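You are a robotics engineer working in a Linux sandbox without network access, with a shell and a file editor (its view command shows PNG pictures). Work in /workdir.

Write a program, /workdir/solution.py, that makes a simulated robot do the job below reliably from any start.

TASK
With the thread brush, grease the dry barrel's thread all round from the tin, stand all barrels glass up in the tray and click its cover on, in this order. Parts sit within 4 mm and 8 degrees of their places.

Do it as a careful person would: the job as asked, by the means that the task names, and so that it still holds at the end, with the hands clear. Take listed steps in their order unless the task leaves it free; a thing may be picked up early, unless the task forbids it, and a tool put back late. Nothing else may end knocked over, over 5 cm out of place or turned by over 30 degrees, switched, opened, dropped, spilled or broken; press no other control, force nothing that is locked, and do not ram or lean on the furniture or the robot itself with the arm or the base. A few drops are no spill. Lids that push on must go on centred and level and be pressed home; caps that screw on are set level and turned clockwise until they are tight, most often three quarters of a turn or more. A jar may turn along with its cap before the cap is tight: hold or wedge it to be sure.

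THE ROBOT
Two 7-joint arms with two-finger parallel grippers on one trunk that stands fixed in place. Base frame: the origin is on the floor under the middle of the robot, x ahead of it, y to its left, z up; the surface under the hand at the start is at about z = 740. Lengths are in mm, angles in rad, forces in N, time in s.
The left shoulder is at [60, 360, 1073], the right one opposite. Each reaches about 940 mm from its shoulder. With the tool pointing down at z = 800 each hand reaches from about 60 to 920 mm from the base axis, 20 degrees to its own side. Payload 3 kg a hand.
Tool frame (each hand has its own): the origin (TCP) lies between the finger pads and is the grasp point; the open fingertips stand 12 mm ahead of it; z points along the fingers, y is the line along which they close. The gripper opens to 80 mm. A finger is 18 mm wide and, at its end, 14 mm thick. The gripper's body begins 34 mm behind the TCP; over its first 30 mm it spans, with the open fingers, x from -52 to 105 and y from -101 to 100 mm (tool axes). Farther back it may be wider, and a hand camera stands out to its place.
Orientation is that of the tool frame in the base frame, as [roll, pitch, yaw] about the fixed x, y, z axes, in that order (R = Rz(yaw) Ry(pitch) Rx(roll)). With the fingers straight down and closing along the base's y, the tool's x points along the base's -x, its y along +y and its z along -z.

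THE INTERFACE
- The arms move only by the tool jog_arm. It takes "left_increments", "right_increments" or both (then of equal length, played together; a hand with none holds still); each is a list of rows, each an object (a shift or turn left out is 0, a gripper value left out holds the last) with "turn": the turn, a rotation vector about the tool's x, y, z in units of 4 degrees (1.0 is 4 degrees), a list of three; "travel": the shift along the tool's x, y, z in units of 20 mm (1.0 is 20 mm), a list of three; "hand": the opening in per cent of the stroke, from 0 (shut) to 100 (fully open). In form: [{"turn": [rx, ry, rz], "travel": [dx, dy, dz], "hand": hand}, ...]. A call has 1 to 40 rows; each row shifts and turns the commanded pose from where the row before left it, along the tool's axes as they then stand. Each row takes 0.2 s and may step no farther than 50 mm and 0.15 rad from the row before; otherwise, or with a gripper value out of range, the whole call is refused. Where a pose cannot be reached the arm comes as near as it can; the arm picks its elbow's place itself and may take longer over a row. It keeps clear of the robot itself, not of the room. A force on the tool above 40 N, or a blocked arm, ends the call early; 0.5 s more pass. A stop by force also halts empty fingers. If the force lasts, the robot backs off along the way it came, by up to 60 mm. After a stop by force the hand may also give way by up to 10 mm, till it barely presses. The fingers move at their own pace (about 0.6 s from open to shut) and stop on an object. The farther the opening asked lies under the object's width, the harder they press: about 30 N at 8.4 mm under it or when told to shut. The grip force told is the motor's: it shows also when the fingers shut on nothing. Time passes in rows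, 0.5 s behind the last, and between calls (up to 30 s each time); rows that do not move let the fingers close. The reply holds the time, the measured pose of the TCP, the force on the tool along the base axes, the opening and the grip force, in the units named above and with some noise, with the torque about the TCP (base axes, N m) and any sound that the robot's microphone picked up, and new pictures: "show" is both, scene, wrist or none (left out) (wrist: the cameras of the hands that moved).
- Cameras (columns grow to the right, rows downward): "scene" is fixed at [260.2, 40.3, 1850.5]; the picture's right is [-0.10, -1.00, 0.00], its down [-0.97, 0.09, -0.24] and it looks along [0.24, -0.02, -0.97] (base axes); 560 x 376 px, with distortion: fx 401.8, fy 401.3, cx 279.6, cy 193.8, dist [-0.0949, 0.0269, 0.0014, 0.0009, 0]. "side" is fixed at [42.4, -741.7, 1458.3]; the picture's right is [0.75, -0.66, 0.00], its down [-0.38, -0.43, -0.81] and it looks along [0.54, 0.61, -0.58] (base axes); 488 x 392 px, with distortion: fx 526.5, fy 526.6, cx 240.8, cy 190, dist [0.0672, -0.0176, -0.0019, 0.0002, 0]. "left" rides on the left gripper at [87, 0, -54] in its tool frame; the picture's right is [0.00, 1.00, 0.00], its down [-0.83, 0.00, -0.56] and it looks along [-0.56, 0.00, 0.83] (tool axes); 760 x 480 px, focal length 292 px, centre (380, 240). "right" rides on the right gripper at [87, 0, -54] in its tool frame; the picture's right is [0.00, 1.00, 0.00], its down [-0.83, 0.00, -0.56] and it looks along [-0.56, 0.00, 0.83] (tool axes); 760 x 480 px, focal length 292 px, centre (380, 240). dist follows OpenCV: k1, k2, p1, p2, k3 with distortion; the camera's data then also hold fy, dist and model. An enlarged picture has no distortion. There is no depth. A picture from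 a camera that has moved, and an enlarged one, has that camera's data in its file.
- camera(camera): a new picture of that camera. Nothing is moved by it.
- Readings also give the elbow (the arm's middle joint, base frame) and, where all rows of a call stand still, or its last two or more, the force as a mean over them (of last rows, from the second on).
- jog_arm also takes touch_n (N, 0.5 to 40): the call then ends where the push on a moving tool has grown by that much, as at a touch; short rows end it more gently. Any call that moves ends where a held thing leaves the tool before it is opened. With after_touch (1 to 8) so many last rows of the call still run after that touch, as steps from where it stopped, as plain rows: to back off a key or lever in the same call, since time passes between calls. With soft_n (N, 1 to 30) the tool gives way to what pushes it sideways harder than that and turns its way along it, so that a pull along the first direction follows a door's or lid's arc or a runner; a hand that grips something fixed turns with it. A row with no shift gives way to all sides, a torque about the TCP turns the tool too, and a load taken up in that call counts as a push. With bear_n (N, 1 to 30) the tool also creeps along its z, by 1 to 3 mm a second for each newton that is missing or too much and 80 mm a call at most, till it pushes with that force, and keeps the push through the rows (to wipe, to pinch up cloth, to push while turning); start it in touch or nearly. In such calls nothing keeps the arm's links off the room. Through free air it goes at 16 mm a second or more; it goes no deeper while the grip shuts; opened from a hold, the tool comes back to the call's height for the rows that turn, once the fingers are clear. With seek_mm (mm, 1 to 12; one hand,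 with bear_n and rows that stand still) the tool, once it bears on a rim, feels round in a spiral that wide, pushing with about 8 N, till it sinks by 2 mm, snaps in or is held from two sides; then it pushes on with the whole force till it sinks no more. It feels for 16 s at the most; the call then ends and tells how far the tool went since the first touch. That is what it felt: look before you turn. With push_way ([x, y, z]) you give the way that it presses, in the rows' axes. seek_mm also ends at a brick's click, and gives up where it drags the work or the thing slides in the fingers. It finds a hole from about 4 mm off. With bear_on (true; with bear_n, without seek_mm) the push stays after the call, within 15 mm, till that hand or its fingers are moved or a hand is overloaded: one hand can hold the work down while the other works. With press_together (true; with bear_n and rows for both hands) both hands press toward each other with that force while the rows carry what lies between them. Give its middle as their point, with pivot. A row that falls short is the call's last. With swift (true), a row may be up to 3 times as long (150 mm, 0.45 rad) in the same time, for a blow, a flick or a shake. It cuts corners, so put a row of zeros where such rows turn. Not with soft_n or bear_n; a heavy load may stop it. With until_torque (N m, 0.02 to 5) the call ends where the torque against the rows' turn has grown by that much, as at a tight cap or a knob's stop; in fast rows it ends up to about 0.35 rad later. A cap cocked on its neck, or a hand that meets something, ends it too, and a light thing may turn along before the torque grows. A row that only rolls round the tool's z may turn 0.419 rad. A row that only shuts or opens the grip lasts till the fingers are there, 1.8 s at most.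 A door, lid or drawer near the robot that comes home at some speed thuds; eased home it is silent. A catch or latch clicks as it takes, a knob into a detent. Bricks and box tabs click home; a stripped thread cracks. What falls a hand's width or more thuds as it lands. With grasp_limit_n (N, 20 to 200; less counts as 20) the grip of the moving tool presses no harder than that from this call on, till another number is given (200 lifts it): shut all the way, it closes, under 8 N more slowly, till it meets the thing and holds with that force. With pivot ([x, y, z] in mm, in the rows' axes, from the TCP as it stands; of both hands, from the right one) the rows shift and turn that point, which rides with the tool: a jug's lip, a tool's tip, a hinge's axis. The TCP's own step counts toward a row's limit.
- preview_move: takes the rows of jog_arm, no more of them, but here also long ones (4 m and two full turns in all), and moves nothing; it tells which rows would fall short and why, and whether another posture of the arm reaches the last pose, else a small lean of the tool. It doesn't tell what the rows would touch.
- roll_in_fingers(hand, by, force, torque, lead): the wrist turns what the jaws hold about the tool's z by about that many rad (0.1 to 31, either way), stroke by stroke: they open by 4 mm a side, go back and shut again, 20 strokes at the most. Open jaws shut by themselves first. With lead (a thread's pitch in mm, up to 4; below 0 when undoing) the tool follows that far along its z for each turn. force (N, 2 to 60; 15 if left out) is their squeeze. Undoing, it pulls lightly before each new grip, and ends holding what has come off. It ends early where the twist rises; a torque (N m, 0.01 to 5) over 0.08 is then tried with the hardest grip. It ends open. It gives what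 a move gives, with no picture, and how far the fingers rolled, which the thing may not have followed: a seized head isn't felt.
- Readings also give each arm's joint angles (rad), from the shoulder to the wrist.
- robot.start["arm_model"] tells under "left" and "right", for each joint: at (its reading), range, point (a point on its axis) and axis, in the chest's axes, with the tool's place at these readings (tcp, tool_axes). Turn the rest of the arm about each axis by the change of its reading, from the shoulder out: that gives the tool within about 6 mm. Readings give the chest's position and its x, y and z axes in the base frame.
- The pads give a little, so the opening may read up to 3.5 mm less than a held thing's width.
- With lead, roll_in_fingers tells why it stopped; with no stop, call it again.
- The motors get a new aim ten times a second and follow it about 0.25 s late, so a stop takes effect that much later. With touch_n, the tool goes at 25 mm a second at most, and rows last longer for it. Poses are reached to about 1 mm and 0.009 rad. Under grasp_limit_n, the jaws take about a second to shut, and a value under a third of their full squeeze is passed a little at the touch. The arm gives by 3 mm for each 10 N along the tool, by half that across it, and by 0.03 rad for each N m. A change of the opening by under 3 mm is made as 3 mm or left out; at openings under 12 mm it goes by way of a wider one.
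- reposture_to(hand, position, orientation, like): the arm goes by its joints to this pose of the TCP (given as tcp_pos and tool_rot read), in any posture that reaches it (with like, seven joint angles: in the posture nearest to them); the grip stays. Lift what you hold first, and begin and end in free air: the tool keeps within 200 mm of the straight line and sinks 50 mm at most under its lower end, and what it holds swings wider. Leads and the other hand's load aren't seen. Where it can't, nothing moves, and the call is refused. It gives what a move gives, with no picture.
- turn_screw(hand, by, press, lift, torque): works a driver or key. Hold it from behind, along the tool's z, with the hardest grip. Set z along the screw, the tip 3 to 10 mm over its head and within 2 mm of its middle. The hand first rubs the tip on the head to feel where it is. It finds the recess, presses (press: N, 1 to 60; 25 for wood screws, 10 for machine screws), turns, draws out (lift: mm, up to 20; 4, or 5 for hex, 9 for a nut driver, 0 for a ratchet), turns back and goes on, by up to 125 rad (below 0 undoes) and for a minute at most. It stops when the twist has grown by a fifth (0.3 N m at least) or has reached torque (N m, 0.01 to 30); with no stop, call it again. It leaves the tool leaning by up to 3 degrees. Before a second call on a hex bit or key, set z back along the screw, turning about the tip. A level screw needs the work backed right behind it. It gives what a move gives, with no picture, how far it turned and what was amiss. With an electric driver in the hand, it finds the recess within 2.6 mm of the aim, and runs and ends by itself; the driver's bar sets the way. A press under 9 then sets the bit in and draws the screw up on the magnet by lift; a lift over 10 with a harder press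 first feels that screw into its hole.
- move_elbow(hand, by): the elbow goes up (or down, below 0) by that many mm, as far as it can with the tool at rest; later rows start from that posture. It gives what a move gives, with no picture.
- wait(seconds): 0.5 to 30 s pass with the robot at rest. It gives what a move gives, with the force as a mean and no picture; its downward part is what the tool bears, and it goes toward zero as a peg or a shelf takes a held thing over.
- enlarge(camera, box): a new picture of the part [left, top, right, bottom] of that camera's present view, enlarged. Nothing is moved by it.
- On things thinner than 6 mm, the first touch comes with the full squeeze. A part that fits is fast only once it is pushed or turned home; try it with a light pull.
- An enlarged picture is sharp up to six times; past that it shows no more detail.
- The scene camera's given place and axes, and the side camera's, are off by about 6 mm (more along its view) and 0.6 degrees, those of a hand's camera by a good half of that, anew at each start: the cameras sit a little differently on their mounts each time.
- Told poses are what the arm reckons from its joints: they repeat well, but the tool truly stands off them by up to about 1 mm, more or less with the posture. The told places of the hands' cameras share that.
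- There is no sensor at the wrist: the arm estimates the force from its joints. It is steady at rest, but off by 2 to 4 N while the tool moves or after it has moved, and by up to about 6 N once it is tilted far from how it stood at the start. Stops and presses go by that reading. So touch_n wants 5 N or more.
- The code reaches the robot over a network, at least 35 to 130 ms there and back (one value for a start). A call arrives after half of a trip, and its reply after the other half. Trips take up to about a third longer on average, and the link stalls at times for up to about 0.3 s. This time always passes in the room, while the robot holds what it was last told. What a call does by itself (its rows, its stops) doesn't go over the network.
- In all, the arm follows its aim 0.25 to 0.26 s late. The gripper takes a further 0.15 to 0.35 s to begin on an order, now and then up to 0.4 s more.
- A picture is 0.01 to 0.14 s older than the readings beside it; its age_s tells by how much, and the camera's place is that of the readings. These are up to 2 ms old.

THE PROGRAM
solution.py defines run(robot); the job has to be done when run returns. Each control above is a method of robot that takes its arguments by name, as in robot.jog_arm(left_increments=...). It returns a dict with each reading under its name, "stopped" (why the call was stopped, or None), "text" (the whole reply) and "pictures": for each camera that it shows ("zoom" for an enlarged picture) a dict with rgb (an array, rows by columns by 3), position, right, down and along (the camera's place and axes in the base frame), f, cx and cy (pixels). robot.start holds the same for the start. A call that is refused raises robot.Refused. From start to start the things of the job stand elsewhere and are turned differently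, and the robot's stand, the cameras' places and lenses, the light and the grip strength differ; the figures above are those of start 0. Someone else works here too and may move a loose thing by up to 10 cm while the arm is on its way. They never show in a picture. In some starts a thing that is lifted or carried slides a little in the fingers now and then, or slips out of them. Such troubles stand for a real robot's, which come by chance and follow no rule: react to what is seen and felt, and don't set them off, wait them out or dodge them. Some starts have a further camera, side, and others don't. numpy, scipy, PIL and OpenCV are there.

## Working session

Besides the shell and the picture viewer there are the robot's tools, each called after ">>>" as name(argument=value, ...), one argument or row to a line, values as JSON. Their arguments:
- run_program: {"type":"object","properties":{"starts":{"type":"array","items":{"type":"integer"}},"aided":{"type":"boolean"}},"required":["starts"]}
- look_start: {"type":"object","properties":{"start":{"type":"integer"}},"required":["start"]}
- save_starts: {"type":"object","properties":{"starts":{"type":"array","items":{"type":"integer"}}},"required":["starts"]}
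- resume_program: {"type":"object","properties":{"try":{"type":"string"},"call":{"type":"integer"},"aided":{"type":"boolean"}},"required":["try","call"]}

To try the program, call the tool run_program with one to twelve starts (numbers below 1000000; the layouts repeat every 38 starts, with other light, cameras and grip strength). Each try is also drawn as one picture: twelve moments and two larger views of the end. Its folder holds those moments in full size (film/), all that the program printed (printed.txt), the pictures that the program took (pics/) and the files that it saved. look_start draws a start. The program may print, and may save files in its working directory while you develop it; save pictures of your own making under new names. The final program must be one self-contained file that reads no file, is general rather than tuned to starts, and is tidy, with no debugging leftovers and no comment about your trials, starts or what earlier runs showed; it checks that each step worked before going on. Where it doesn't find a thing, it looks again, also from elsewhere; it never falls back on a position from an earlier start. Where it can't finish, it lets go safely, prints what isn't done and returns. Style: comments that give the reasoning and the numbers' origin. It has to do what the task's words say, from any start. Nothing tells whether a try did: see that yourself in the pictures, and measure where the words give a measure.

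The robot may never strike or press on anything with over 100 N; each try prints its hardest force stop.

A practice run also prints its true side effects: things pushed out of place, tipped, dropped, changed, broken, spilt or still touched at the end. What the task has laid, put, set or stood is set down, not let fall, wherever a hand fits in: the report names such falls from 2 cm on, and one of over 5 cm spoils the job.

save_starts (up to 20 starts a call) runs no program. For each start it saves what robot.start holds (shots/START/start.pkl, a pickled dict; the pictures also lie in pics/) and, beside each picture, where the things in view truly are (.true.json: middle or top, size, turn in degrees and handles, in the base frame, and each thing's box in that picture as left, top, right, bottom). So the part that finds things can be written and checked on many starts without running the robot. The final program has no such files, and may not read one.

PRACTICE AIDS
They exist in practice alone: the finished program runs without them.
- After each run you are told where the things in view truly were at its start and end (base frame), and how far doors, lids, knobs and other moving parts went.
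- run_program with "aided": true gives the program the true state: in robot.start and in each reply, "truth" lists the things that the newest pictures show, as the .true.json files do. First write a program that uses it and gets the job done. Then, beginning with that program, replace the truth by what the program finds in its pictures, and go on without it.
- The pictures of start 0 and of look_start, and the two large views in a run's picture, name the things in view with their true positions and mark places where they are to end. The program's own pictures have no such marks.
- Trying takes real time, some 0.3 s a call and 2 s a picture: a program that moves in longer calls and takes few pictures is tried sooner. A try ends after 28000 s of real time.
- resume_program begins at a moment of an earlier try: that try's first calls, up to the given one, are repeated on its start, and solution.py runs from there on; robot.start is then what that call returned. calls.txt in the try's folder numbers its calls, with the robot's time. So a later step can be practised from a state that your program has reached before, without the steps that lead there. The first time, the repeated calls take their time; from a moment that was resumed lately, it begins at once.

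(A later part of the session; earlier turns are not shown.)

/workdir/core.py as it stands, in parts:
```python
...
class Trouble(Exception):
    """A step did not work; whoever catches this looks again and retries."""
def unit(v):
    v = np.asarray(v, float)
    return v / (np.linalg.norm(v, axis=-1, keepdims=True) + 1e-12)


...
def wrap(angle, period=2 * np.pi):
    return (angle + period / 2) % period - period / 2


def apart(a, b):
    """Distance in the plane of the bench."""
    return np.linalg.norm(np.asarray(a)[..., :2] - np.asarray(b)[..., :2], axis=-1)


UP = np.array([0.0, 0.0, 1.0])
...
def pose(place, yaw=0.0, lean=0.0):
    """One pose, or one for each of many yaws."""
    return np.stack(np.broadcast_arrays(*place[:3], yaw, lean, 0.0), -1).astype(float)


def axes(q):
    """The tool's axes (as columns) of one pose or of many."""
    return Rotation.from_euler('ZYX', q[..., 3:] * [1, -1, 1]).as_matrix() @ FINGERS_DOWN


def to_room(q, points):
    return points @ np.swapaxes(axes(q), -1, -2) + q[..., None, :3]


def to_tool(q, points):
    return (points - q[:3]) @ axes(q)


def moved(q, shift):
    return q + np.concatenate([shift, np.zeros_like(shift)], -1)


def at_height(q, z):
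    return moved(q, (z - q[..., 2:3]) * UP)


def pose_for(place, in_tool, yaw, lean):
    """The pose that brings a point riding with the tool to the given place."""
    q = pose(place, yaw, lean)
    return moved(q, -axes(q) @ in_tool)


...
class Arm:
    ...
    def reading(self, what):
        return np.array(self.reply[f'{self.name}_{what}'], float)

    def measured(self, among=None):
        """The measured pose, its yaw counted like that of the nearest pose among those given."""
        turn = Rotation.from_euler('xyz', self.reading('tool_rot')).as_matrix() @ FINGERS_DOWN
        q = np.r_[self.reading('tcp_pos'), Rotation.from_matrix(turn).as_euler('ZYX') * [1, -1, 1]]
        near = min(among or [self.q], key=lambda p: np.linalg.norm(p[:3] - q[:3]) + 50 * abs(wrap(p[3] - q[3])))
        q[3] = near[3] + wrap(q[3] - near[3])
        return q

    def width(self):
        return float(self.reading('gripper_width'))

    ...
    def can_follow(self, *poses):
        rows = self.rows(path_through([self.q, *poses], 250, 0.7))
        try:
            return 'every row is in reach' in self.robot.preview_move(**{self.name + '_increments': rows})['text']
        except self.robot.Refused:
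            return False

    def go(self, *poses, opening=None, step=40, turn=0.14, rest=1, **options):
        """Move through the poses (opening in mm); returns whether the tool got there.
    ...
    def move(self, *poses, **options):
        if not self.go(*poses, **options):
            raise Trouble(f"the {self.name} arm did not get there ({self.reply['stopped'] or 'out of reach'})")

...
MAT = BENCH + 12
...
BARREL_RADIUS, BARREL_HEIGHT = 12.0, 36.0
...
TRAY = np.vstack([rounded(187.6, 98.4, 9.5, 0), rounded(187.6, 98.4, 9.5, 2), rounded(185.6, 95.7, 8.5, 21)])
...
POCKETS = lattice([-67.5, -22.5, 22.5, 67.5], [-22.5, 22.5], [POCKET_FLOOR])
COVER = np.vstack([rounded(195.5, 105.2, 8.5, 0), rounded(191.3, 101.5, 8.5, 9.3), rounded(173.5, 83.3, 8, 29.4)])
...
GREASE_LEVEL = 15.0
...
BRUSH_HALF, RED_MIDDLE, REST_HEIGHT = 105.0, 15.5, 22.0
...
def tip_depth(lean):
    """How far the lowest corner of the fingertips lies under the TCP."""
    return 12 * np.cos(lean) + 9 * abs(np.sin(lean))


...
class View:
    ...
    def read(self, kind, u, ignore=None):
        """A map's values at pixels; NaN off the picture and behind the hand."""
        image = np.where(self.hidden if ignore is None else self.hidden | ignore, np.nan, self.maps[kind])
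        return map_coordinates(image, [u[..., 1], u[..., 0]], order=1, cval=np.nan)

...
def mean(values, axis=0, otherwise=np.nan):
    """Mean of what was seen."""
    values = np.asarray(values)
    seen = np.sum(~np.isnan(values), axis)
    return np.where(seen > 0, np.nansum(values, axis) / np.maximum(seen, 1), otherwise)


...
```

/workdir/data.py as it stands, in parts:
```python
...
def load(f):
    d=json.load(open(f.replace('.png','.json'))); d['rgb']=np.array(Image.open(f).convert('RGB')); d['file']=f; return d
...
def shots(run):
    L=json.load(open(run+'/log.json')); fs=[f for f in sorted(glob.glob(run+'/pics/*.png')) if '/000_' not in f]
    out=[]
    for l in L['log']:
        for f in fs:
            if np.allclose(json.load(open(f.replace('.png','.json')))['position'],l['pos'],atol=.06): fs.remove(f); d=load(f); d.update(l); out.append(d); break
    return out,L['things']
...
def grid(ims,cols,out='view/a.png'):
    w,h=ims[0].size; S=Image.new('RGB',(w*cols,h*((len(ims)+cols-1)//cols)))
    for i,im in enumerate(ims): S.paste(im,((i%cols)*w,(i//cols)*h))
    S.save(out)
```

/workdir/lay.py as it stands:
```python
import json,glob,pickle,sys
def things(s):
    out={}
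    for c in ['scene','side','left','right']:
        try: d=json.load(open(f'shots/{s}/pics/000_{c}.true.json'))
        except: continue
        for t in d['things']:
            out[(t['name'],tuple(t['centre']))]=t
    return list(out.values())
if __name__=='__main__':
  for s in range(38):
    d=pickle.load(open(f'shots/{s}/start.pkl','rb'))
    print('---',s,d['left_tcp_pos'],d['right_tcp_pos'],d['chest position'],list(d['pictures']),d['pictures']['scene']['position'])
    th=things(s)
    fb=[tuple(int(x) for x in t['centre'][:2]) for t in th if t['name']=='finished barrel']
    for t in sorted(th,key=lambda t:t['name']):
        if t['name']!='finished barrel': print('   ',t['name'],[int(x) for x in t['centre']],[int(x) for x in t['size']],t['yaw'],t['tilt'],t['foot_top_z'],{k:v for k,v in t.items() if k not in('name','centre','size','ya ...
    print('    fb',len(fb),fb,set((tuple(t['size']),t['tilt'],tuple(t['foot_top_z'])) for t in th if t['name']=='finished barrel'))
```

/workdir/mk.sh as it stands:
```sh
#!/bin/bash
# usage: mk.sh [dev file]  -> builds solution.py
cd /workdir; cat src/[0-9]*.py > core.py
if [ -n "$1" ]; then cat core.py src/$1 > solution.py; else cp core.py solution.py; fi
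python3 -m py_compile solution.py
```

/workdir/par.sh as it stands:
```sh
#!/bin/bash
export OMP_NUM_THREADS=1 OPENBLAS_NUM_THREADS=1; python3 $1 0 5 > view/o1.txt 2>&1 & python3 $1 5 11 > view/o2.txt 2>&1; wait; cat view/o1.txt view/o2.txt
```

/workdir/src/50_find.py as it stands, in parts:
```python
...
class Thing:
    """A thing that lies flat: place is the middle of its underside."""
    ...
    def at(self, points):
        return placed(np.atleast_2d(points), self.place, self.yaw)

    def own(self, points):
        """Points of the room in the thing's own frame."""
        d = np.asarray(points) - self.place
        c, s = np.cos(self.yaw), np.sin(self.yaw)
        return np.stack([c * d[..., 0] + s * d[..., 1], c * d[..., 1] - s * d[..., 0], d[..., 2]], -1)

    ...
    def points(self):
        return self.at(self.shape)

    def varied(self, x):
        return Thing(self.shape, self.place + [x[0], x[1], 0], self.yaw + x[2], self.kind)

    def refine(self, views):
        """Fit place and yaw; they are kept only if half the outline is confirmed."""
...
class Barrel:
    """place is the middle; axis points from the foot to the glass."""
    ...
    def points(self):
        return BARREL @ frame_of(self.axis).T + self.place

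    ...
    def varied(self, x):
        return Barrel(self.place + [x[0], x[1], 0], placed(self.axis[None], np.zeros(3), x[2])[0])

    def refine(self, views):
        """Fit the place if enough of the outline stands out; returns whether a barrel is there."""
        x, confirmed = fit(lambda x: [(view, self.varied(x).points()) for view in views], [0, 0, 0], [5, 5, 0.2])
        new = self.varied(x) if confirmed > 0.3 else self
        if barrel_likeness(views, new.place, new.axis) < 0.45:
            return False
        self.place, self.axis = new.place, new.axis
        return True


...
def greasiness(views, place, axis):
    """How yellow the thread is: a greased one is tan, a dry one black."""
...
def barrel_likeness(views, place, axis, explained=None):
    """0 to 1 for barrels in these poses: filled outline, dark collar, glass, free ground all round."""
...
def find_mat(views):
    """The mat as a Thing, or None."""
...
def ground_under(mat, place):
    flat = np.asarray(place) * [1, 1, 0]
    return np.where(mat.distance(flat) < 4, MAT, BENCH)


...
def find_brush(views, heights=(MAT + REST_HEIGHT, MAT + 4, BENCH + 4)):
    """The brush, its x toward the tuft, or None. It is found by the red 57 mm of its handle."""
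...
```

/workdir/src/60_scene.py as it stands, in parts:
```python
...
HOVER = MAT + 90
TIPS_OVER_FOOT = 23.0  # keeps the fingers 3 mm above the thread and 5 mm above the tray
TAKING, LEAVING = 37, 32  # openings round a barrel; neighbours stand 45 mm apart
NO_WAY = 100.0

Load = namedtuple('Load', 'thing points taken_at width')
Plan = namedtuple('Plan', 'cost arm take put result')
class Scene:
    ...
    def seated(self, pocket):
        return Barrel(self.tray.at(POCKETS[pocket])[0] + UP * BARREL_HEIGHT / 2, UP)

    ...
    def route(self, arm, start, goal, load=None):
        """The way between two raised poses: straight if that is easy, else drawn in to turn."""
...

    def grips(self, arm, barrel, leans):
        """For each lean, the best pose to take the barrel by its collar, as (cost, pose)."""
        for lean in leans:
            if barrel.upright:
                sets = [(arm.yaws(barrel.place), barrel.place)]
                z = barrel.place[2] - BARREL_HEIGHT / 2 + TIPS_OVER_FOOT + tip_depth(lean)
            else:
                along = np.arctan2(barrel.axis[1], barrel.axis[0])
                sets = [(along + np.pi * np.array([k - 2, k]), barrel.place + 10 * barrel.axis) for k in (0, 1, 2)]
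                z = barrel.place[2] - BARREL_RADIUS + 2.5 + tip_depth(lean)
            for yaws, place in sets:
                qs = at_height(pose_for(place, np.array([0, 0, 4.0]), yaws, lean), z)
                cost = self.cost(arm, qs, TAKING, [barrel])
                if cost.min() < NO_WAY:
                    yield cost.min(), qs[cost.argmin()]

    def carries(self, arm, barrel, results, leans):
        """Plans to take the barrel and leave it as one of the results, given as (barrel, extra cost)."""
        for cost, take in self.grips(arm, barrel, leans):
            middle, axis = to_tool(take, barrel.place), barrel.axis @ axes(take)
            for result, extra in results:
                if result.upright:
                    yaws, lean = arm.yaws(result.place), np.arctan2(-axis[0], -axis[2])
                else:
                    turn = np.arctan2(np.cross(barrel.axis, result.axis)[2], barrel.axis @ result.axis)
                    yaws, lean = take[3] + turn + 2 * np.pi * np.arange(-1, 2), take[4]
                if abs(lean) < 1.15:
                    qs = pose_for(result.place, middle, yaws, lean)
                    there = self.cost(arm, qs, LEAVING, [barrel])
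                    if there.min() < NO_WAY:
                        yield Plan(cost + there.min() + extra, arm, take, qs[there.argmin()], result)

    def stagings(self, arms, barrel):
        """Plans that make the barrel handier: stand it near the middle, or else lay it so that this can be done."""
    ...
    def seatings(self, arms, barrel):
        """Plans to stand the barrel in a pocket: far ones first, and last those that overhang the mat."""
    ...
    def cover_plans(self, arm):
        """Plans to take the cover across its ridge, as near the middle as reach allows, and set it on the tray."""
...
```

```bash
cd /workdir && python3 - <<'E'
s=open('src/50_find.py').read()
s=s.replace('''        new = self.varied(x) if confirmed > 0.3 else self
        if barrel_likeness(views, new.place, new.axis) < 0.45:
            return False
        self.place, self.axis = new.place, new.axis
        return True
''','''        new = self.varied(x)
        before, after = (barrel_likeness(views, barrel.place, barrel.axis) for barrel in (self, new))
        if confirmed > 0.1 and after > max(0.45, before - 0.1):
            self.place, self.axis = new.place, new.axis
        return max(before, after * (confirmed > 0.1)) > 0.45
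''')
open('src/50_find.py','w').write(s)
s=open('src/60_scene.py').read()
a=s.index("    def grips("); b=s.index("    def carries(")
s=s[:a]+'''    def grips(self, arm, barrel, leans):
        """For each lean, the best poses to take the barrel, by its collar if there is room, as (cost, pose)."""
        for lean in leans:
            if barrel.upright:
                sets = [(arm.yaws(barrel.place), barrel.place, 0)]
                z = barrel.place[2] - BARREL_HEIGHT / 2 + TIPS_OVER_FOOT + tip_depth(lean)
            else:
                along = np.arctan2(barrel.axis[1], barrel.axis[0])
                sets = [(along + np.pi * np.arange(k - 2, 3, 2), barrel.place + off * barrel.axis, (10 - off) / 10)
                        for k in (0, 1) for off in (10, 4, -2)]
                z = barrel.place[2] - BARREL_RADIUS + 2.5 + tip_depth(lean)
            for yaws, place, extra in sets:
                qs = at_height(pose_for(place, PAD, yaws, lean), z)
                cost = self.cost(arm, qs, TAKING, [barrel])
                if cost.min() < NO_WAY:
                    yield cost.min() + extra, qs[cost.argmin()]

'''+s[b:]
s=s.replace("np.array([0, 0, 4.0])","PAD").replace("NO_WAY = 100.0","PAD = np.array([0.0, 0.0, 4.0])  # the middle of the finger pads\nNO_WAY = 100.0")
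open('src/60_scene.py','w').write(s)
E
cat > src/70_job.py <<'E'


# --------------------------------------------------------------------------
# The job
# --------------------------------------------------------------------------
# The brush is held 140 mm from its tip, the hand leaning 22 degrees: the wrist can then both
# point it steeply into the tin and hold it nearly level.
BRUSH_GRIP, BRUSH_LEAN = -35.0, np.radians(22)
WORK = np.array([520.0, 120.0, MAT + 118])  # the left TCP while brushing: both arms have room there
ROLL = (0.6, -3.0)


class Job:
    def __init__(self, robot):
        self.robot = robot
        self.left, self.right = self.arms = [Arm(robot, 'left'), Arm(robot, 'right')]
        self.scene = None
        self.greased = self.closed = False

    # ---- moving ----------------------------------------------------------
    def travel(self, arm, goal, **options):
        """Rise clear of everything, then go to a raised pose."""
        start = at_height(arm.q, max(arm.q[2], HOVER))
        way = self.scene.route(arm, start, goal, arm.load and arm.load.points) if self.scene else [goal]
        arm.move(start, *way, **options)

    def park(self, arm):
        if np.abs(arm.q - arm.park_pose).max() > 0.1:
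            self.travel(arm, at_height(arm.park_pose, max(HOVER + 60, arm.q[2])), rest=0)
            arm.move(arm.park_pose)

    def make_room_for(self, arm):
        self.park(self.left if arm is self.right else self.right)

    def first_feasible(self, plans):
        """The cheapest plan that the arm itself says it can follow."""
        for plan in sorted(plans, key=lambda plan: plan.cost)[:25]:
            way = [at_height(plan.arm.q, max(plan.arm.q[2], HOVER))]
            for q in (plan.take, plan.put):
                way += self.scene.route(plan.arm, way[-1], at_height(q, HOVER)) + [q, at_height(q, HOVER)]
            if plan.arm.can_follow(*way):
                return plan
        raise Trouble('no way to reach it')

    def holds(self, arm):
        return arm.load is not None and abs(arm.width() - arm.load.width) < 2.5

    def check_hold(self, arm):
        if not self.holds(arm):
            raise Trouble(f'the {arm.name} hand has lost its hold')

    def take(self, arm, thing, q, width, hover=HOVER):
        """Go down round the thing, shut the fingers and lift it; width is what they should then read."""
        if not arm.go(q, step=5, touch_n=10):
            raise Trouble('the fingers met something on the way down')
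        arm.load = Load(thing, to_tool(q, thing.points()), q, width)
        arm.move(opening=0, rest=5)
        self.check_hold(arm)
        arm.move(at_height(q, hover), step=15)
        self.check_hold(arm)

    def lower(self, arm, q):
        """Lower the load by touch to 1.5 mm past its place; returns how far above that it came to rest."""
        if arm.go(at_height(q, q[2] + 24), step=5, rest=0, touch_n=9):
            arm.go(at_height(q, q[2] - 1.5), step=3, touch_n=8)
        return arm.measured()[2] - q[2]

    def release(self, arm):
        arm.move(opening=arm.load.width + 9 if arm.load.width > 15 else 26, rest=4)
        arm.load = None
        arm.move(at_height(arm.q, HOVER), step=15, rest=0)

    def put_back(self, arm):
        if self.holds(arm):
            self.travel(arm, at_height(arm.load.taken_at, HOVER + 15))
            self.lower(arm, arm.load.taken_at)
        if arm.load:
            self.release(arm)

    def clear_hands(self):
        """Put back whatever is held and draw both arms aside."""
        for arm in (self.right, self.left):
            self.put_back(arm)
            self.park(arm)

    # ---- looking ---------------------------------------------------------
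    def survey(self, shift):
        """Look at the bench from all round with both hands' cameras; shift moves the viewpoints."""
        self.left.move(pose((400 + 2 * shift, 3 * shift, 1060)), opening=80)
        views = [self.left.look()]
        mat = find_mat(views)
        if mat is None:
            raise Trouble('the mat is not to be seen')
        x, y = mat.place[:2] + [25 - abs(shift), 10 + shift]
        for arm in self.arms:
            s = arm.sign
            stops = [pose((x - 70, y + 100 * s, 990)), pose((x - 40, y + 200 * s, 990), -1.57 * s),
                     pose((x, y + 110 * s, 990), -3.1 * s)]
            for q in stops + [pose((x - 70, y - 380, 990))] * (arm is self.right):
                arm.go(q, opening=80)
                views.append(arm.look())
            arm.move(arm.park_pose)
        old, self.scene = self.scene, Scene(views, self.arms)
        barrels = self.scene.barrels
        if len(barrels) + self.scene.filled.sum() != len(POCKETS):
            raise Trouble(f'{len(barrels) + self.scene.filled.sum()} barrels are to be seen')
        if not self.greased:
            # A partly greased barrel may look finished, so those known as finished are ruled out first.
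            known = [b.place for b in old.barrels if not b.dry] if old and any(b.dry for b in old.barrels) else []
            unknown = [b for b in barrels if all(apart(b.place, place) > 8 for place in known)]
            min(unknown or barrels, key=lambda b: greasiness(views, b.place, b.axis)).dry = True

    # ---- barrels ---------------------------------------------------------
    def take_barrel(self, arm, barrel, q):
        self.make_room_for(arm)
        self.travel(arm, at_height(q, HOVER), opening=TAKING)
        planned = Barrel(barrel.place, barrel.axis)
        if not barrel.refine([arm.look()]) or apart(barrel.place, planned.place) > 5:
            raise Trouble('a barrel is not where it was')
        q = moved(q, barrel.place - planned.place)
        q[3] += np.cross(planned.axis, barrel.axis)[2]
        arm.move(at_height(q, HOVER), rest=0)
        self.take(arm, barrel, q, 23)

    def deliver(self, plan):
        """Set the held barrel down as planned: in a pocket, or on the mat to be taken anew."""
        scene, arm, barrel, q = self.scene, plan.arm, plan.arm.load.thing, plan.put
        pocket = next((k for k in range(len(POCKETS)) if apart(scene.seated(k).place, plan.result.place) < 5), None)
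        self.travel(arm, at_height(q, HOVER))
        self.check_hold(arm)
        if pocket is not None:
            if not scene.tray.refine([arm.look()]):
                raise Trouble('the tray is not where it was')
            q = moved(q, scene.seated(pocket).place - plan.result.place)
            arm.move(at_height(q, HOVER), rest=0)
        # A barrel that has slid in the fingers touches down early; on a pocket's rim it would be 18 mm.
        if self.lower(arm, q) > 11:
            raise Trouble('a barrel did not go down into its place')
        self.check_hold(arm)
        self.release(arm)
        if pocket is None:
            barrel.place, barrel.axis, barrel.staged = plan.result.place, plan.result.axis, True
        else:
            scene.filled[pocket] = True
            scene.barrels.remove(barrel)

    def with_stagings(self, barrel, plans):
        """The plans, and if none is easy, also those that first move the barrel to a handier place."""
        if min([NO_WAY] + [plan.cost for plan in plans]) > 3.5 and not (barrel.staged and barrel.upright):
            return plans + self.scene.stagings(self.arms, barrel)
        return plans

    def seat_next(self):
        barrel = min(self.scene.barrels, key=lambda b: (not b.staged, not b.upright, b.place[0]))
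        plan = self.first_feasible(self.with_stagings(barrel, self.scene.seatings(self.arms, barrel)))
        self.take_barrel(plan.arm, barrel, plan.take)
        self.deliver(plan)

    # ---- greasing --------------------------------------------------------
    def take_dry_barrel(self):
        """The left hand must hold it straight from above, to roll it about its own axis."""
        barrel = next(b for b in self.scene.barrels if b.dry)
        for _ in range(4):
            grips = self.scene.grips(self.left, barrel, [0.0]) if barrel.upright else []
            plans = [Plan(cost, self.left, take, pose(WORK), None) for cost, take in grips]
            plan = self.first_feasible(self.with_stagings(barrel, plans))
            self.take_barrel(plan.arm, barrel, plan.take)
            if plan.result is None:
                return
            self.deliver(plan)
        raise Trouble('the dry barrel is out of reach')

    def take_brush(self):
        arm, brush = self.right, self.scene.brush
        ground = ground_under(self.scene.mat, brush.place)
        q = pose(brush.at([BRUSH_GRIP, 0, 0])[0], wrap(brush.yaw - 0.8) + 0.8, BRUSH_LEAN)
        q[2] = max(q[2], ground + tip_depth(BRUSH_LEAN) + 1.5)
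        self.travel(arm, at_height(q, HOVER + 15), opening=28)
        # Seen end on, the brush's place is good across it but only to 10 mm along it.
        seen = find_brush([arm.look()], [brush.place[2]])
        if seen is None or np.any(np.abs(brush.own(seen.place)[:2]) > [14, 4]):
            raise Trouble('the brush is not where it was')
        self.take(arm, brush, q, 7.5, HOVER + 15)

    def brush_pose(self, tip, elevation, yaw=np.pi / 2):
        """The right hand's pose that puts the brush's tip there, pointing up by the elevation."""
        butt, end = self.brush_line
        way = unit(end - butt)
        return pose_for(tip, end, yaw, elevation + np.arctan2(way[2], -way[0]))

    def dip(self):
        arm, tin = self.right, self.scene.tin
        self.travel(arm, self.brush_pose(tin.place + [-55, 0, 75], -0.7))
        self.check_hold(arm)
        if not tin.refine([arm.look()]):
            raise Trouble('the tin is not where it was')
        above = self.brush_pose(tin.place + [0, 0, 60], -0.78)
        arm.move(above, moved(above, -35 * UP), rest=0)
        arm.go(moved(above, (GREASE_LEVEL - 2 - 60) * UP), step=3, rest=2, touch_n=10)
        arm.move(above, rest=0)

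    def measure_brush(self, foot):
        self.travel(self.right, self.brush_pose(foot + [0, -40, 10], 0.14))
        views = []
        for roll in sorted(ROLL, key=lambda roll: abs(roll - self.left.q[3])):
            self.left.move(pose(WORK, roll), turn=0.4)
            views.append(self.left.look())

    def stroke(self, foot, side, height):
        """Lay the tuft's side against the thread and roll the barrel past it by more than half a turn."""
        def beside(gap, past):
            return self.brush_pose(foot + [side * gap, past, height], 0.14)
        self.right.move(beside(24, -30), beside(24, 5), rest=0)
        self.right.move(beside(14.5, 5), step=4)
        self.left.move(pose(WORK, max(ROLL, key=lambda roll: abs(roll - self.left.q[3]))), turn=0.11)
        self.right.move(beside(24, 5), beside(24, -30), rest=0)
        self.check_hold(self.left)
        self.check_hold(self.right)

    def coat_is_whole(self, foot):
        self.travel(self.right, pose(foot + [0, -75, 12], np.pi / 2, 0.45), opening=80)
        for roll in np.linspace(*sorted(ROLL, key=lambda roll: abs(roll - self.left.q[3])), 3):
            self.left.move(pose(WORK, roll), turn=0.4)
            self.right.look()
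        return True

    def grease(self):
        self.take_dry_barrel()
        self.travel(self.left, pose(WORK, ROLL[0]))
        foot = WORK - (TIPS_OVER_FOOT + 12) * UP
        self.take_brush()
        self.brush_line = to_tool(self.right.load.taken_at, self.scene.brush.at([[-BRUSH_HALF, 0, 0], [BRUSH_HALF, 0, 0]]))
        self.measure_brush(foot)
        for height in (9, 16):
            self.dip()
            self.measure_brush(foot)
            for side in (-1, 1):
                self.stroke(foot, side, height)
        self.put_back(self.right)
        self.greased = self.coat_is_whole(foot)
        self.park(self.right)
        self.put_back(self.left)

    # ---- the cover -------------------------------------------------------
    def close_tray(self):
        scene, high = self.scene, HOVER + 25
        plan = self.first_feasible(plan for arm in self.arms for plan in scene.cover_plans(arm))
        arm = plan.arm
        self.make_room_for(arm)
        self.travel(arm, at_height(plan.put, HOVER + 70), opening=80)
        views = [arm.look()]
        self.travel(arm, at_height(plan.take, HOVER + 50))
        cover = Thing(COVER, scene.cover.place, scene.cover.yaw)
        if not scene.cover.refine([arm.look()]):
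            raise Trouble('the cover is not where it was')
        take = carried_along(plan.take, cover, scene.cover)
        arm.move(at_height(take, take[2] + 40), opening=TAKING, rest=2)
        self.take(arm, scene.cover, take, 21.5, high)
        tray = Thing(TRAY, scene.tray.place, scene.tray.yaw)
        scene.tray.refine(views)
        put = carried_along(plan.put, tray, scene.tray)
        self.travel(arm, at_height(put, high))
        self.check_hold(arm)
        arm.look()
        self.lower(arm, moved(put, 3 * UP))
        for force in (25, 37):
            arm.go(moved(put, -15 * UP), step=1.5, touch_n=force)
            if 'snap' in arm.reply['text']:
                break
        else:
            raise Trouble('the cover did not click')
        arm.go(put, step=3)
        self.release(arm)
        self.closed = True

    def work(self):
        if not self.greased:
            self.grease()
        for _ in range(3 * len(POCKETS)):
            if self.scene.barrels:
                self.seat_next()
        self.close_tray()


def carried_along(q, old, new):
    """A pose planned for a thing, after the thing was found to lie a little differently."""
    return pose(new.at(old.own(q[:3]))[0], q[3] + new.yaw - old.yaw, q[4])


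def run(robot):
    job = Job(robot)
    for attempt in range(8):
        try:
            job.clear_hands()
            job.survey((0, 20, -20)[attempt % 3])
            job.work()
            break
        except Trouble as trouble:
            print('Starting over from a fresh look:', trouble)
    job.clear_hands()
E
cat > src/dev_log.py <<'E'

import json,sys,traceback
_run=run
class Spy:
    def __init__(s,robot): s.r=robot; s.start=robot.start; s.Refused=robot.Refused; s.n=0; s.log=[]; s.T=list(robot.start.get('truth',[])); s.t=0
    def __getattr__(s,k):
        f=getattr(s.r,k)
        def g(**a):
            r=f(**a); s.n+=1; s.t=r.get('t',s.t)
            if k=='jog_arm':
                note=[l for l in r['text'].split('\n') if 'heard' in l or 'out of reach' in l]
                if note or r['stopped']: print('  #',s.n,stack(),r['stopped'],note)
            s.last=r
            return r
        return g
def stack(): return '>'.join(f.name for f in traceback.extract_stack() if f.name in Job.__dict__ and f.name!='work')
_look=Arm.look
def look(self):
    v=_look(self); s=self.robot; job=s.job
    s.log.append(dict(tag=stack(),n=s.n,hand=self.name,truth=s.last.get('truth',[]),pos=v.told_place.tolist(),q=v.q.tolist(),w=self.width(),mount=self.mount_error.tolist(),
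        qs={a.name:a.measured().tolist() for a in job.arms},loads={a.name:a.load and a.load.points.tolist() for a in job.arms},filled=job.scene and job.scene.filled.tolist()))
    json.dump(dict(log=s.log,things=[]),open('log.json','w'))
    if self.load:
        mid=to_room(v.q,self.load.points).mean(0) ; T=s.last.get('truth',[])
        T=[t for t in T if ('barrel' if isinstance(self.load.thing,Barrel) else 'brush' if self.load.width<10 else 'cover') in t['name']]
        if T:
            t=min(T,key=lambda t:np.linalg.norm(mid-t['centre'])); exp=mid+(UP*-4.33*0 if 0 else 0)
            if isinstance(self.load.thing,Barrel): P=to_room(v.q,self.load.points); exp=(P[:24].mean(0)+P[48:].mean(0))/2
            print('   held',s.n,t['name'][:9],((t['centre']-exp)@axes(v.q)).round(1),'tilt',t['tilt'])
    return v
Arm.look=look
_init=Job.__init__
def init(self,robot): _init(self,robot); robot.job=self
Job.__init__=init
_ff=Job.first_feasible
def ff(self,plans):
    plans=sorted(plans,key=lambda p:p.cost); p=_ff(self,plans); print('plan',self.robot.n,'t',round(self.robot.t),stack().split('>')[0],[i for i,x in enumerate(plans) if x is p][0],p.arm.name,round(p.cost,1),p.take[:5].round(1).tolist(),p.put[:5].round(1).tolist()); return p
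Job.first_feasible=ff
_lower=Job.lower
def lower(self,arm,q): h=_lower(self,arm,q); print('   lower',round(h,1),arm.reading('wrist_force')); return h
Job.lower=lower
def run(robot): _run(Spy(robot))
E
./mk.sh dev_log.py && ./par.sh t_scene.py | grep -v "^.. 8 .... \. \. \. \. \. \. \. \. |"
```

```text
43 8 0.2 . . . . . . . LAYl8.2/-30 Sl4.5/35 . | cover r1.0/10
42 8 0.15 . . . . . . . Sl4.5/35 . | cover r1.0/-10
52 8 0.09 . . . . . . . LAYl7.9/-30 Sl4.5/35 . | cover r1.0/5
53 8 0.03 . . . . . . . l4.1/40e-0.2 | cover r1.0/5
67 8 0.03 . . . . . . . LAYl7.5/-15 Sl4.5/-50 . | cover r1.0/-5
73 8 0.03 . . . . . . . LAYl9.0/20 Sr4.5/30 . | cover r1.0/-5
```

>>> run_program(
  starts=[38],
  aided=true,
)

```text
start 38: the program crashed; ended at 192 s after 93 calls; force stops 1, the hardest at 55 N; side effects: tu dry is still touched; picture: runs/019_start38/film.png
truly, at the start (base frame, mm): thread brush middle [420.0, -95.0, 774.0], turned 90.0 degrees; dry barrel middle [692.0, -39.0, 770.0], turned -128.0 degrees; small blister tray middle [590.0, -45.0, 763.0], turned -90.0 degrees; finished barrel middle [427.0, 76.0, 770.0], turned 19.0 degrees; finished barrel middle [493.0, 280.0, 770.0], turned -170.0 degrees; finished barrel middle [499.0, 26.0, 770.0], turned -10.0 degrees; finished barrel middle [677.0, 278.0, 770.0], turned -40.0 degrees; finished barrel middle [476.0, -104.0, 770.0], turned -99.0 degrees; finished barrel middle [708.0, 184.0, 770.0], turned -34.0 degrees; finished barrel middle [586.0, 253.0, 770.0], turned -30.0 degrees; small clear cover middle [575.0, -422.0, 762.0], turned 80.0 degrees; grease tin middle [517.0, -193.0, 762.0], turned -81.0 degrees; lot hole plate middle [575.0, 165.0, 754.0], turned -94.0 degrees
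truly, at the end (base frame, mm): thread brush middle [420.0, -94.0, 774.0], turned 91.0 degrees; dry barrel middle [507.0, 112.0, 853.0], turned -173.0 degrees; small blister tray middle [590.0, -45.0, 763.0], turned -90.0 degrees; finished barrel middle [427.0, 76.0, 770.0], turned 19.0 degrees; finished barrel middle [493.0, 280.0, 770.0], turned -170.0 degrees; finished barrel middle [499.0, 26.0, 770.0], turned -10.0 degrees; finished barrel middle [677.0, 278.0, 770.0], turned -40.0 degrees; finished barrel middle [476.0, -104.0, 770.0], turned -99.0 degrees; finished barrel middle [708.0, 184.0, 770.0], turned -34.0 degrees; finished barrel middle [586.0, 253.0, 770.0], turned -30.0 degrees; small clear cover middle [575.0, -422.0, 762.0], turned 80.0 degrees; lot hole plate middle [575.0, 165.0, 754.0], turned -94.0 degrees; grease tin middle [517.0, -193.0, 762.0], turned -81.0 degrees; tray leaflet middle [860.0, 80.0, 873.0], turned -96.0 degrees
e ['right hand out of reach, approached as far as the arm can: row 2 (row 2: the arm would meet the other arm; short by 0.0 mm and 0.087 rad)']
Starting over from a fresh look: the right arm did not get there (out of reach)
  # 89 clear_hands>park>travel None ['right hand out of reach, approached as far as the arm can: row 2 (row 2: the arm would meet the other arm; short by 0.0 mm and 0.087 rad)']
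Starting over from a fresh look: the right arm did not get there (out of reach)
  # 90 clear_hands>park>travel None ['right hand out of reach, approached as far as the arm can: row 2 (row 2: the arm would meet the other arm; short by 0.0 mm and 0.087 rad)']
Starting over from a fresh look: the right arm did not get there (out of reach)
  # 91 clear_hands>park>travel None ['right hand out of reach, approached as far as the arm can: row 2 (row 2: the arm would meet the other arm; short by 0.0 mm and 0.087 rad)']
Starting over from a fresh look: the right arm did not get there (out of reach)
  # 92 clear_hands>park>travel None ['right hand out of reach, approached as far as the arm can: row 2 (row 2: the arm would meet the other arm; short by 0.0 mm and 0.087 rad)']
Starting over from a fresh look: the right arm did not get there (out of reach)
  # 93 clear_hands>park>travel None ['right hand out of reach, approached as far as the arm can: row 2 (row 2: the arm would meet the other arm; short by 0.0 mm and 0.087 rad)']
Traceback (most recent call last):
  File "solution.py", line 1217, in run
    def run(robot): _run(Spy(robot))
                    ~~~~^^^^^^^^^^^^
  File "solution.py", line 1175, in run
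    job.clear_hands()
    ~~~~~~~~~~~~~~~^^
  File "solution.py", line 959, in clear_hands
    self.park(arm)
    ~~~~~~~~~^^^^^
  File "solution.py", line 904, in park
    self.travel(arm, at_height(arm.park_pose, max(HOVER + 60, arm.q[2])), rest=0)
    ~~~~~~~~~~~^^^^^^^^^^^^^^^^^^^^^^^^^^^^^^^^^^^^^^^^^^^^^^^^^^^^^^^^^^^^^^^^^^
  File "solution.py", line 900, in travel
    arm.move(start, *way, **options)
    ~~~~~~~~^^^^^^^^^^^^^^^^^^^^^^^^
  File "solution.py", line 179, in move
    raise Trouble(f"the {self.name} arm did not get there ({self.reply['stopped'] or 'out of reach'})")
<run_path>.Trouble: the right arm did not get there (out of reach)
```

```bash
cd /workdir && head -40 runs/019_start38/printed.txt | cut -c1-260; tail -32 runs/019_start38/calls.txt | cut -c1-200 | head -24
```

```text
plan 23 t 45 grease 0 left 0.1 [689.7, -39.8, 787.0, -0.7, 0.0] [520.0, 120.0, 870.0, 0.0, 0.0]
   held 38 dry barre [-1.  -0.1  0.6] tilt 0
   held 40 dry barre [-1.7  0.4  0.9] tilt 0
   held 42 thread br [-0.7 -1.   1.6] tilt 40
   held 48 dry barre [-1.5  0.2  0.8] tilt 0
   held 50 dry barre [-1.1  0.3  0.7] tilt 0
   held 60 thread br [-1.2 -0.7 -0.4] tilt 37
   held 66 dry barre [-1.2  0.   0.8] tilt 0
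   held 68 dry barre [-1.9  0.5  0.9] tilt 0
  # 79 grease>put_back>lower>lower stopped in row 10 (right hand): the force on the tool changed by as much as was asked; the commanded pose now lies on the row's line, as far along as the tool got []
   lower 1.5 [0.3 0.4 0.4]
  # 85 grease>coat_is_whole stopped in row 6 (right hand): the force on the tool passed its limit at 55 N (the readings are from after the stop) (hand on the other arm); the commanded pose is now the measured one []
Starting over from a fresh look: the left arm did not get there (stopped in row 6 (right hand): the force on the tool passed its limit at 55 N (the readings are from after the stop) (hand on the other arm); the commanded pose is now the measured one)
  # 86 clear_hands>park>travel None ['right hand out of reach, approached as far as the arm can: row 5 (row 5: the arm would meet the other arm; short by 0.0 mm and 0.087 rad)']
Starting over from a fresh look: the right arm did not get there (out of reach)
  # 87 clear_hands>park>travel None ['right hand out of reach, approached as far as the arm can: row 2 (row 2: the arm would meet the other arm; short by 0.0 mm and 0.087 rad)']
Starting over from a fresh look: the right arm did not get there (out of reach)
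  # 88 clear_hands>park>travel None ['right hand out of reach, approached as far as the arm can: row 2 (row 2: the arm would meet the other arm; short by 0.0 mm and 0.087 rad)']
Starting over from a fresh look: the right arm did not get there (out of reach)
  # 89 clear_hands>park>travel None ['right hand out of reach, approached as far as the arm can: row 2 (row 2: the arm would meet the other arm; short by 0.0 mm and 0.087 rad)']
Starting over from a fresh look: the right arm did not get there (out of reach)
  # 90 clear_hands>park>travel None ['right hand out of reach, approached as far as the arm can: row 2 (row 2: the arm would meet the other arm; short by 0.0 mm and 0.087 rad)']
Starting over from a fresh look: the right arm did not get there (out of reach)
  # 91 clear_hands>park>travel None ['right hand out of reach, approached as far as the arm can: row 2 (row 2: the arm would meet the other arm; short by 0.0 mm and 0.087 rad)']
Starting over from a fresh look: the right arm did not get there (out of reach)
  # 92 clear_hands>park>travel None ['right hand out of reach, approached as far as the arm can: row 2 (row 2: the arm would meet the other arm; short by 0.0 mm and 0.087 rad)']
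Starting over from a fresh look: the right arm did not get there (out of reach)
  # 93 clear_hands>park>travel None ['right hand out of reach, approached as far as the arm can: row 2 (row 2: the arm would meet the other arm; short by 0.0 mm and 0.087 rad)']
Traceback (most recent call last):
  File "solution.py", line 1217, in run
    def run(robot): _run(Spy(robot))
                    ~~~~^^^^^^^^^^^^
  File "solution.py", line 1175, in run
    job.clear_hands()
    ~~~~~~~~~~~~~~~^^
  File "solution.py", line 959, in clear_hands
62 136.2 s jog_arm
63 137.2 s jog_arm
64 139.6 s jog_arm
65 140.6 s jog_arm
66 140.7 s camera
67 143.4 s jog_arm
68 143.5 s camera
69 144.5 s jog_arm
70 145.9 s jog_arm
71 153.3 s jog_arm
72 154.5 s jog_arm
73 155.9 s jog_arm
74 157.3 s jog_arm
75 164.7 s jog_arm
76 165.8 s jog_arm
77 167.6 s jog_arm
78 170.6 s jog_arm
79 173.2 s jog_arm
80 175.0 s jog_arm
81 176.8 s jog_arm
82 179.7 s jog_arm
83 180.7 s jog_arm
84 180.8 s camera
85 182.6 s jog_arm
```

View /workdir/runs/019_start38/film.png

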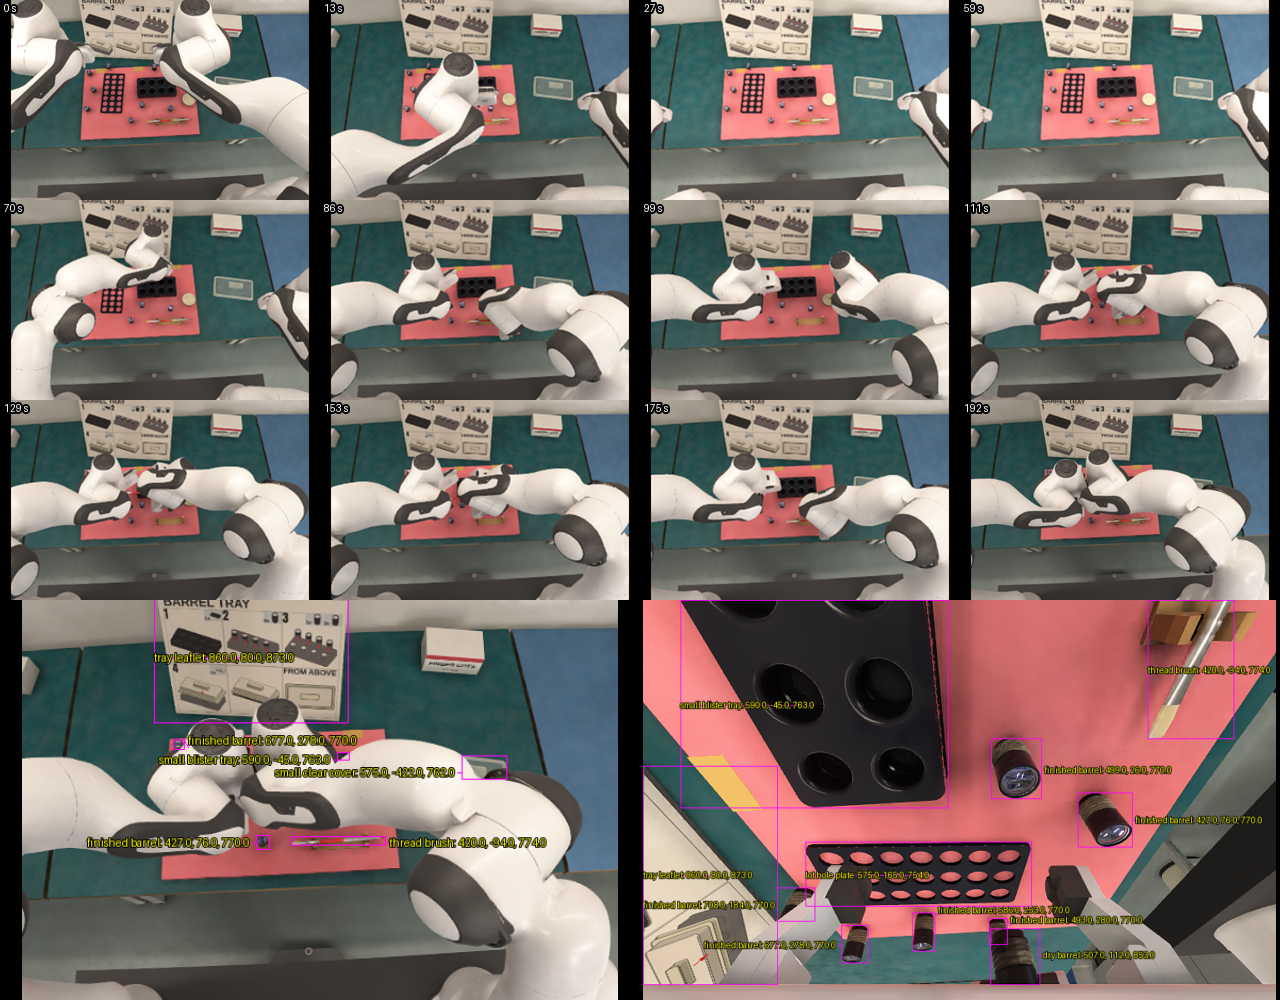

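```bash
cd /workdir
python3 - <<'E'
from data import *
S,T=shots('runs/019_start38')
print([(s['tag'].split('>')[-1],s['n']) for s in S[8:]])
ims=[Image.fromarray(s['rgb']).resize((570,360)) for s in S if s['n'] in (27,32,38,40,42,48,50) or s['tag'].endswith('take_brush')or s['tag'].endswith('take_barrel')]
grid(ims[:9],3)
E
```

```text
[('take_barrel', 25), ('take_brush', 32), ('measure_brush', 38), ('measure_brush', 40), ('dip', 42), ('measure_brush', 48), ('measure_brush', 50), ('dip', 60), ('measure_brush', 66), ('measure_brush', 68), ('coat_is_whole', 84)]
```

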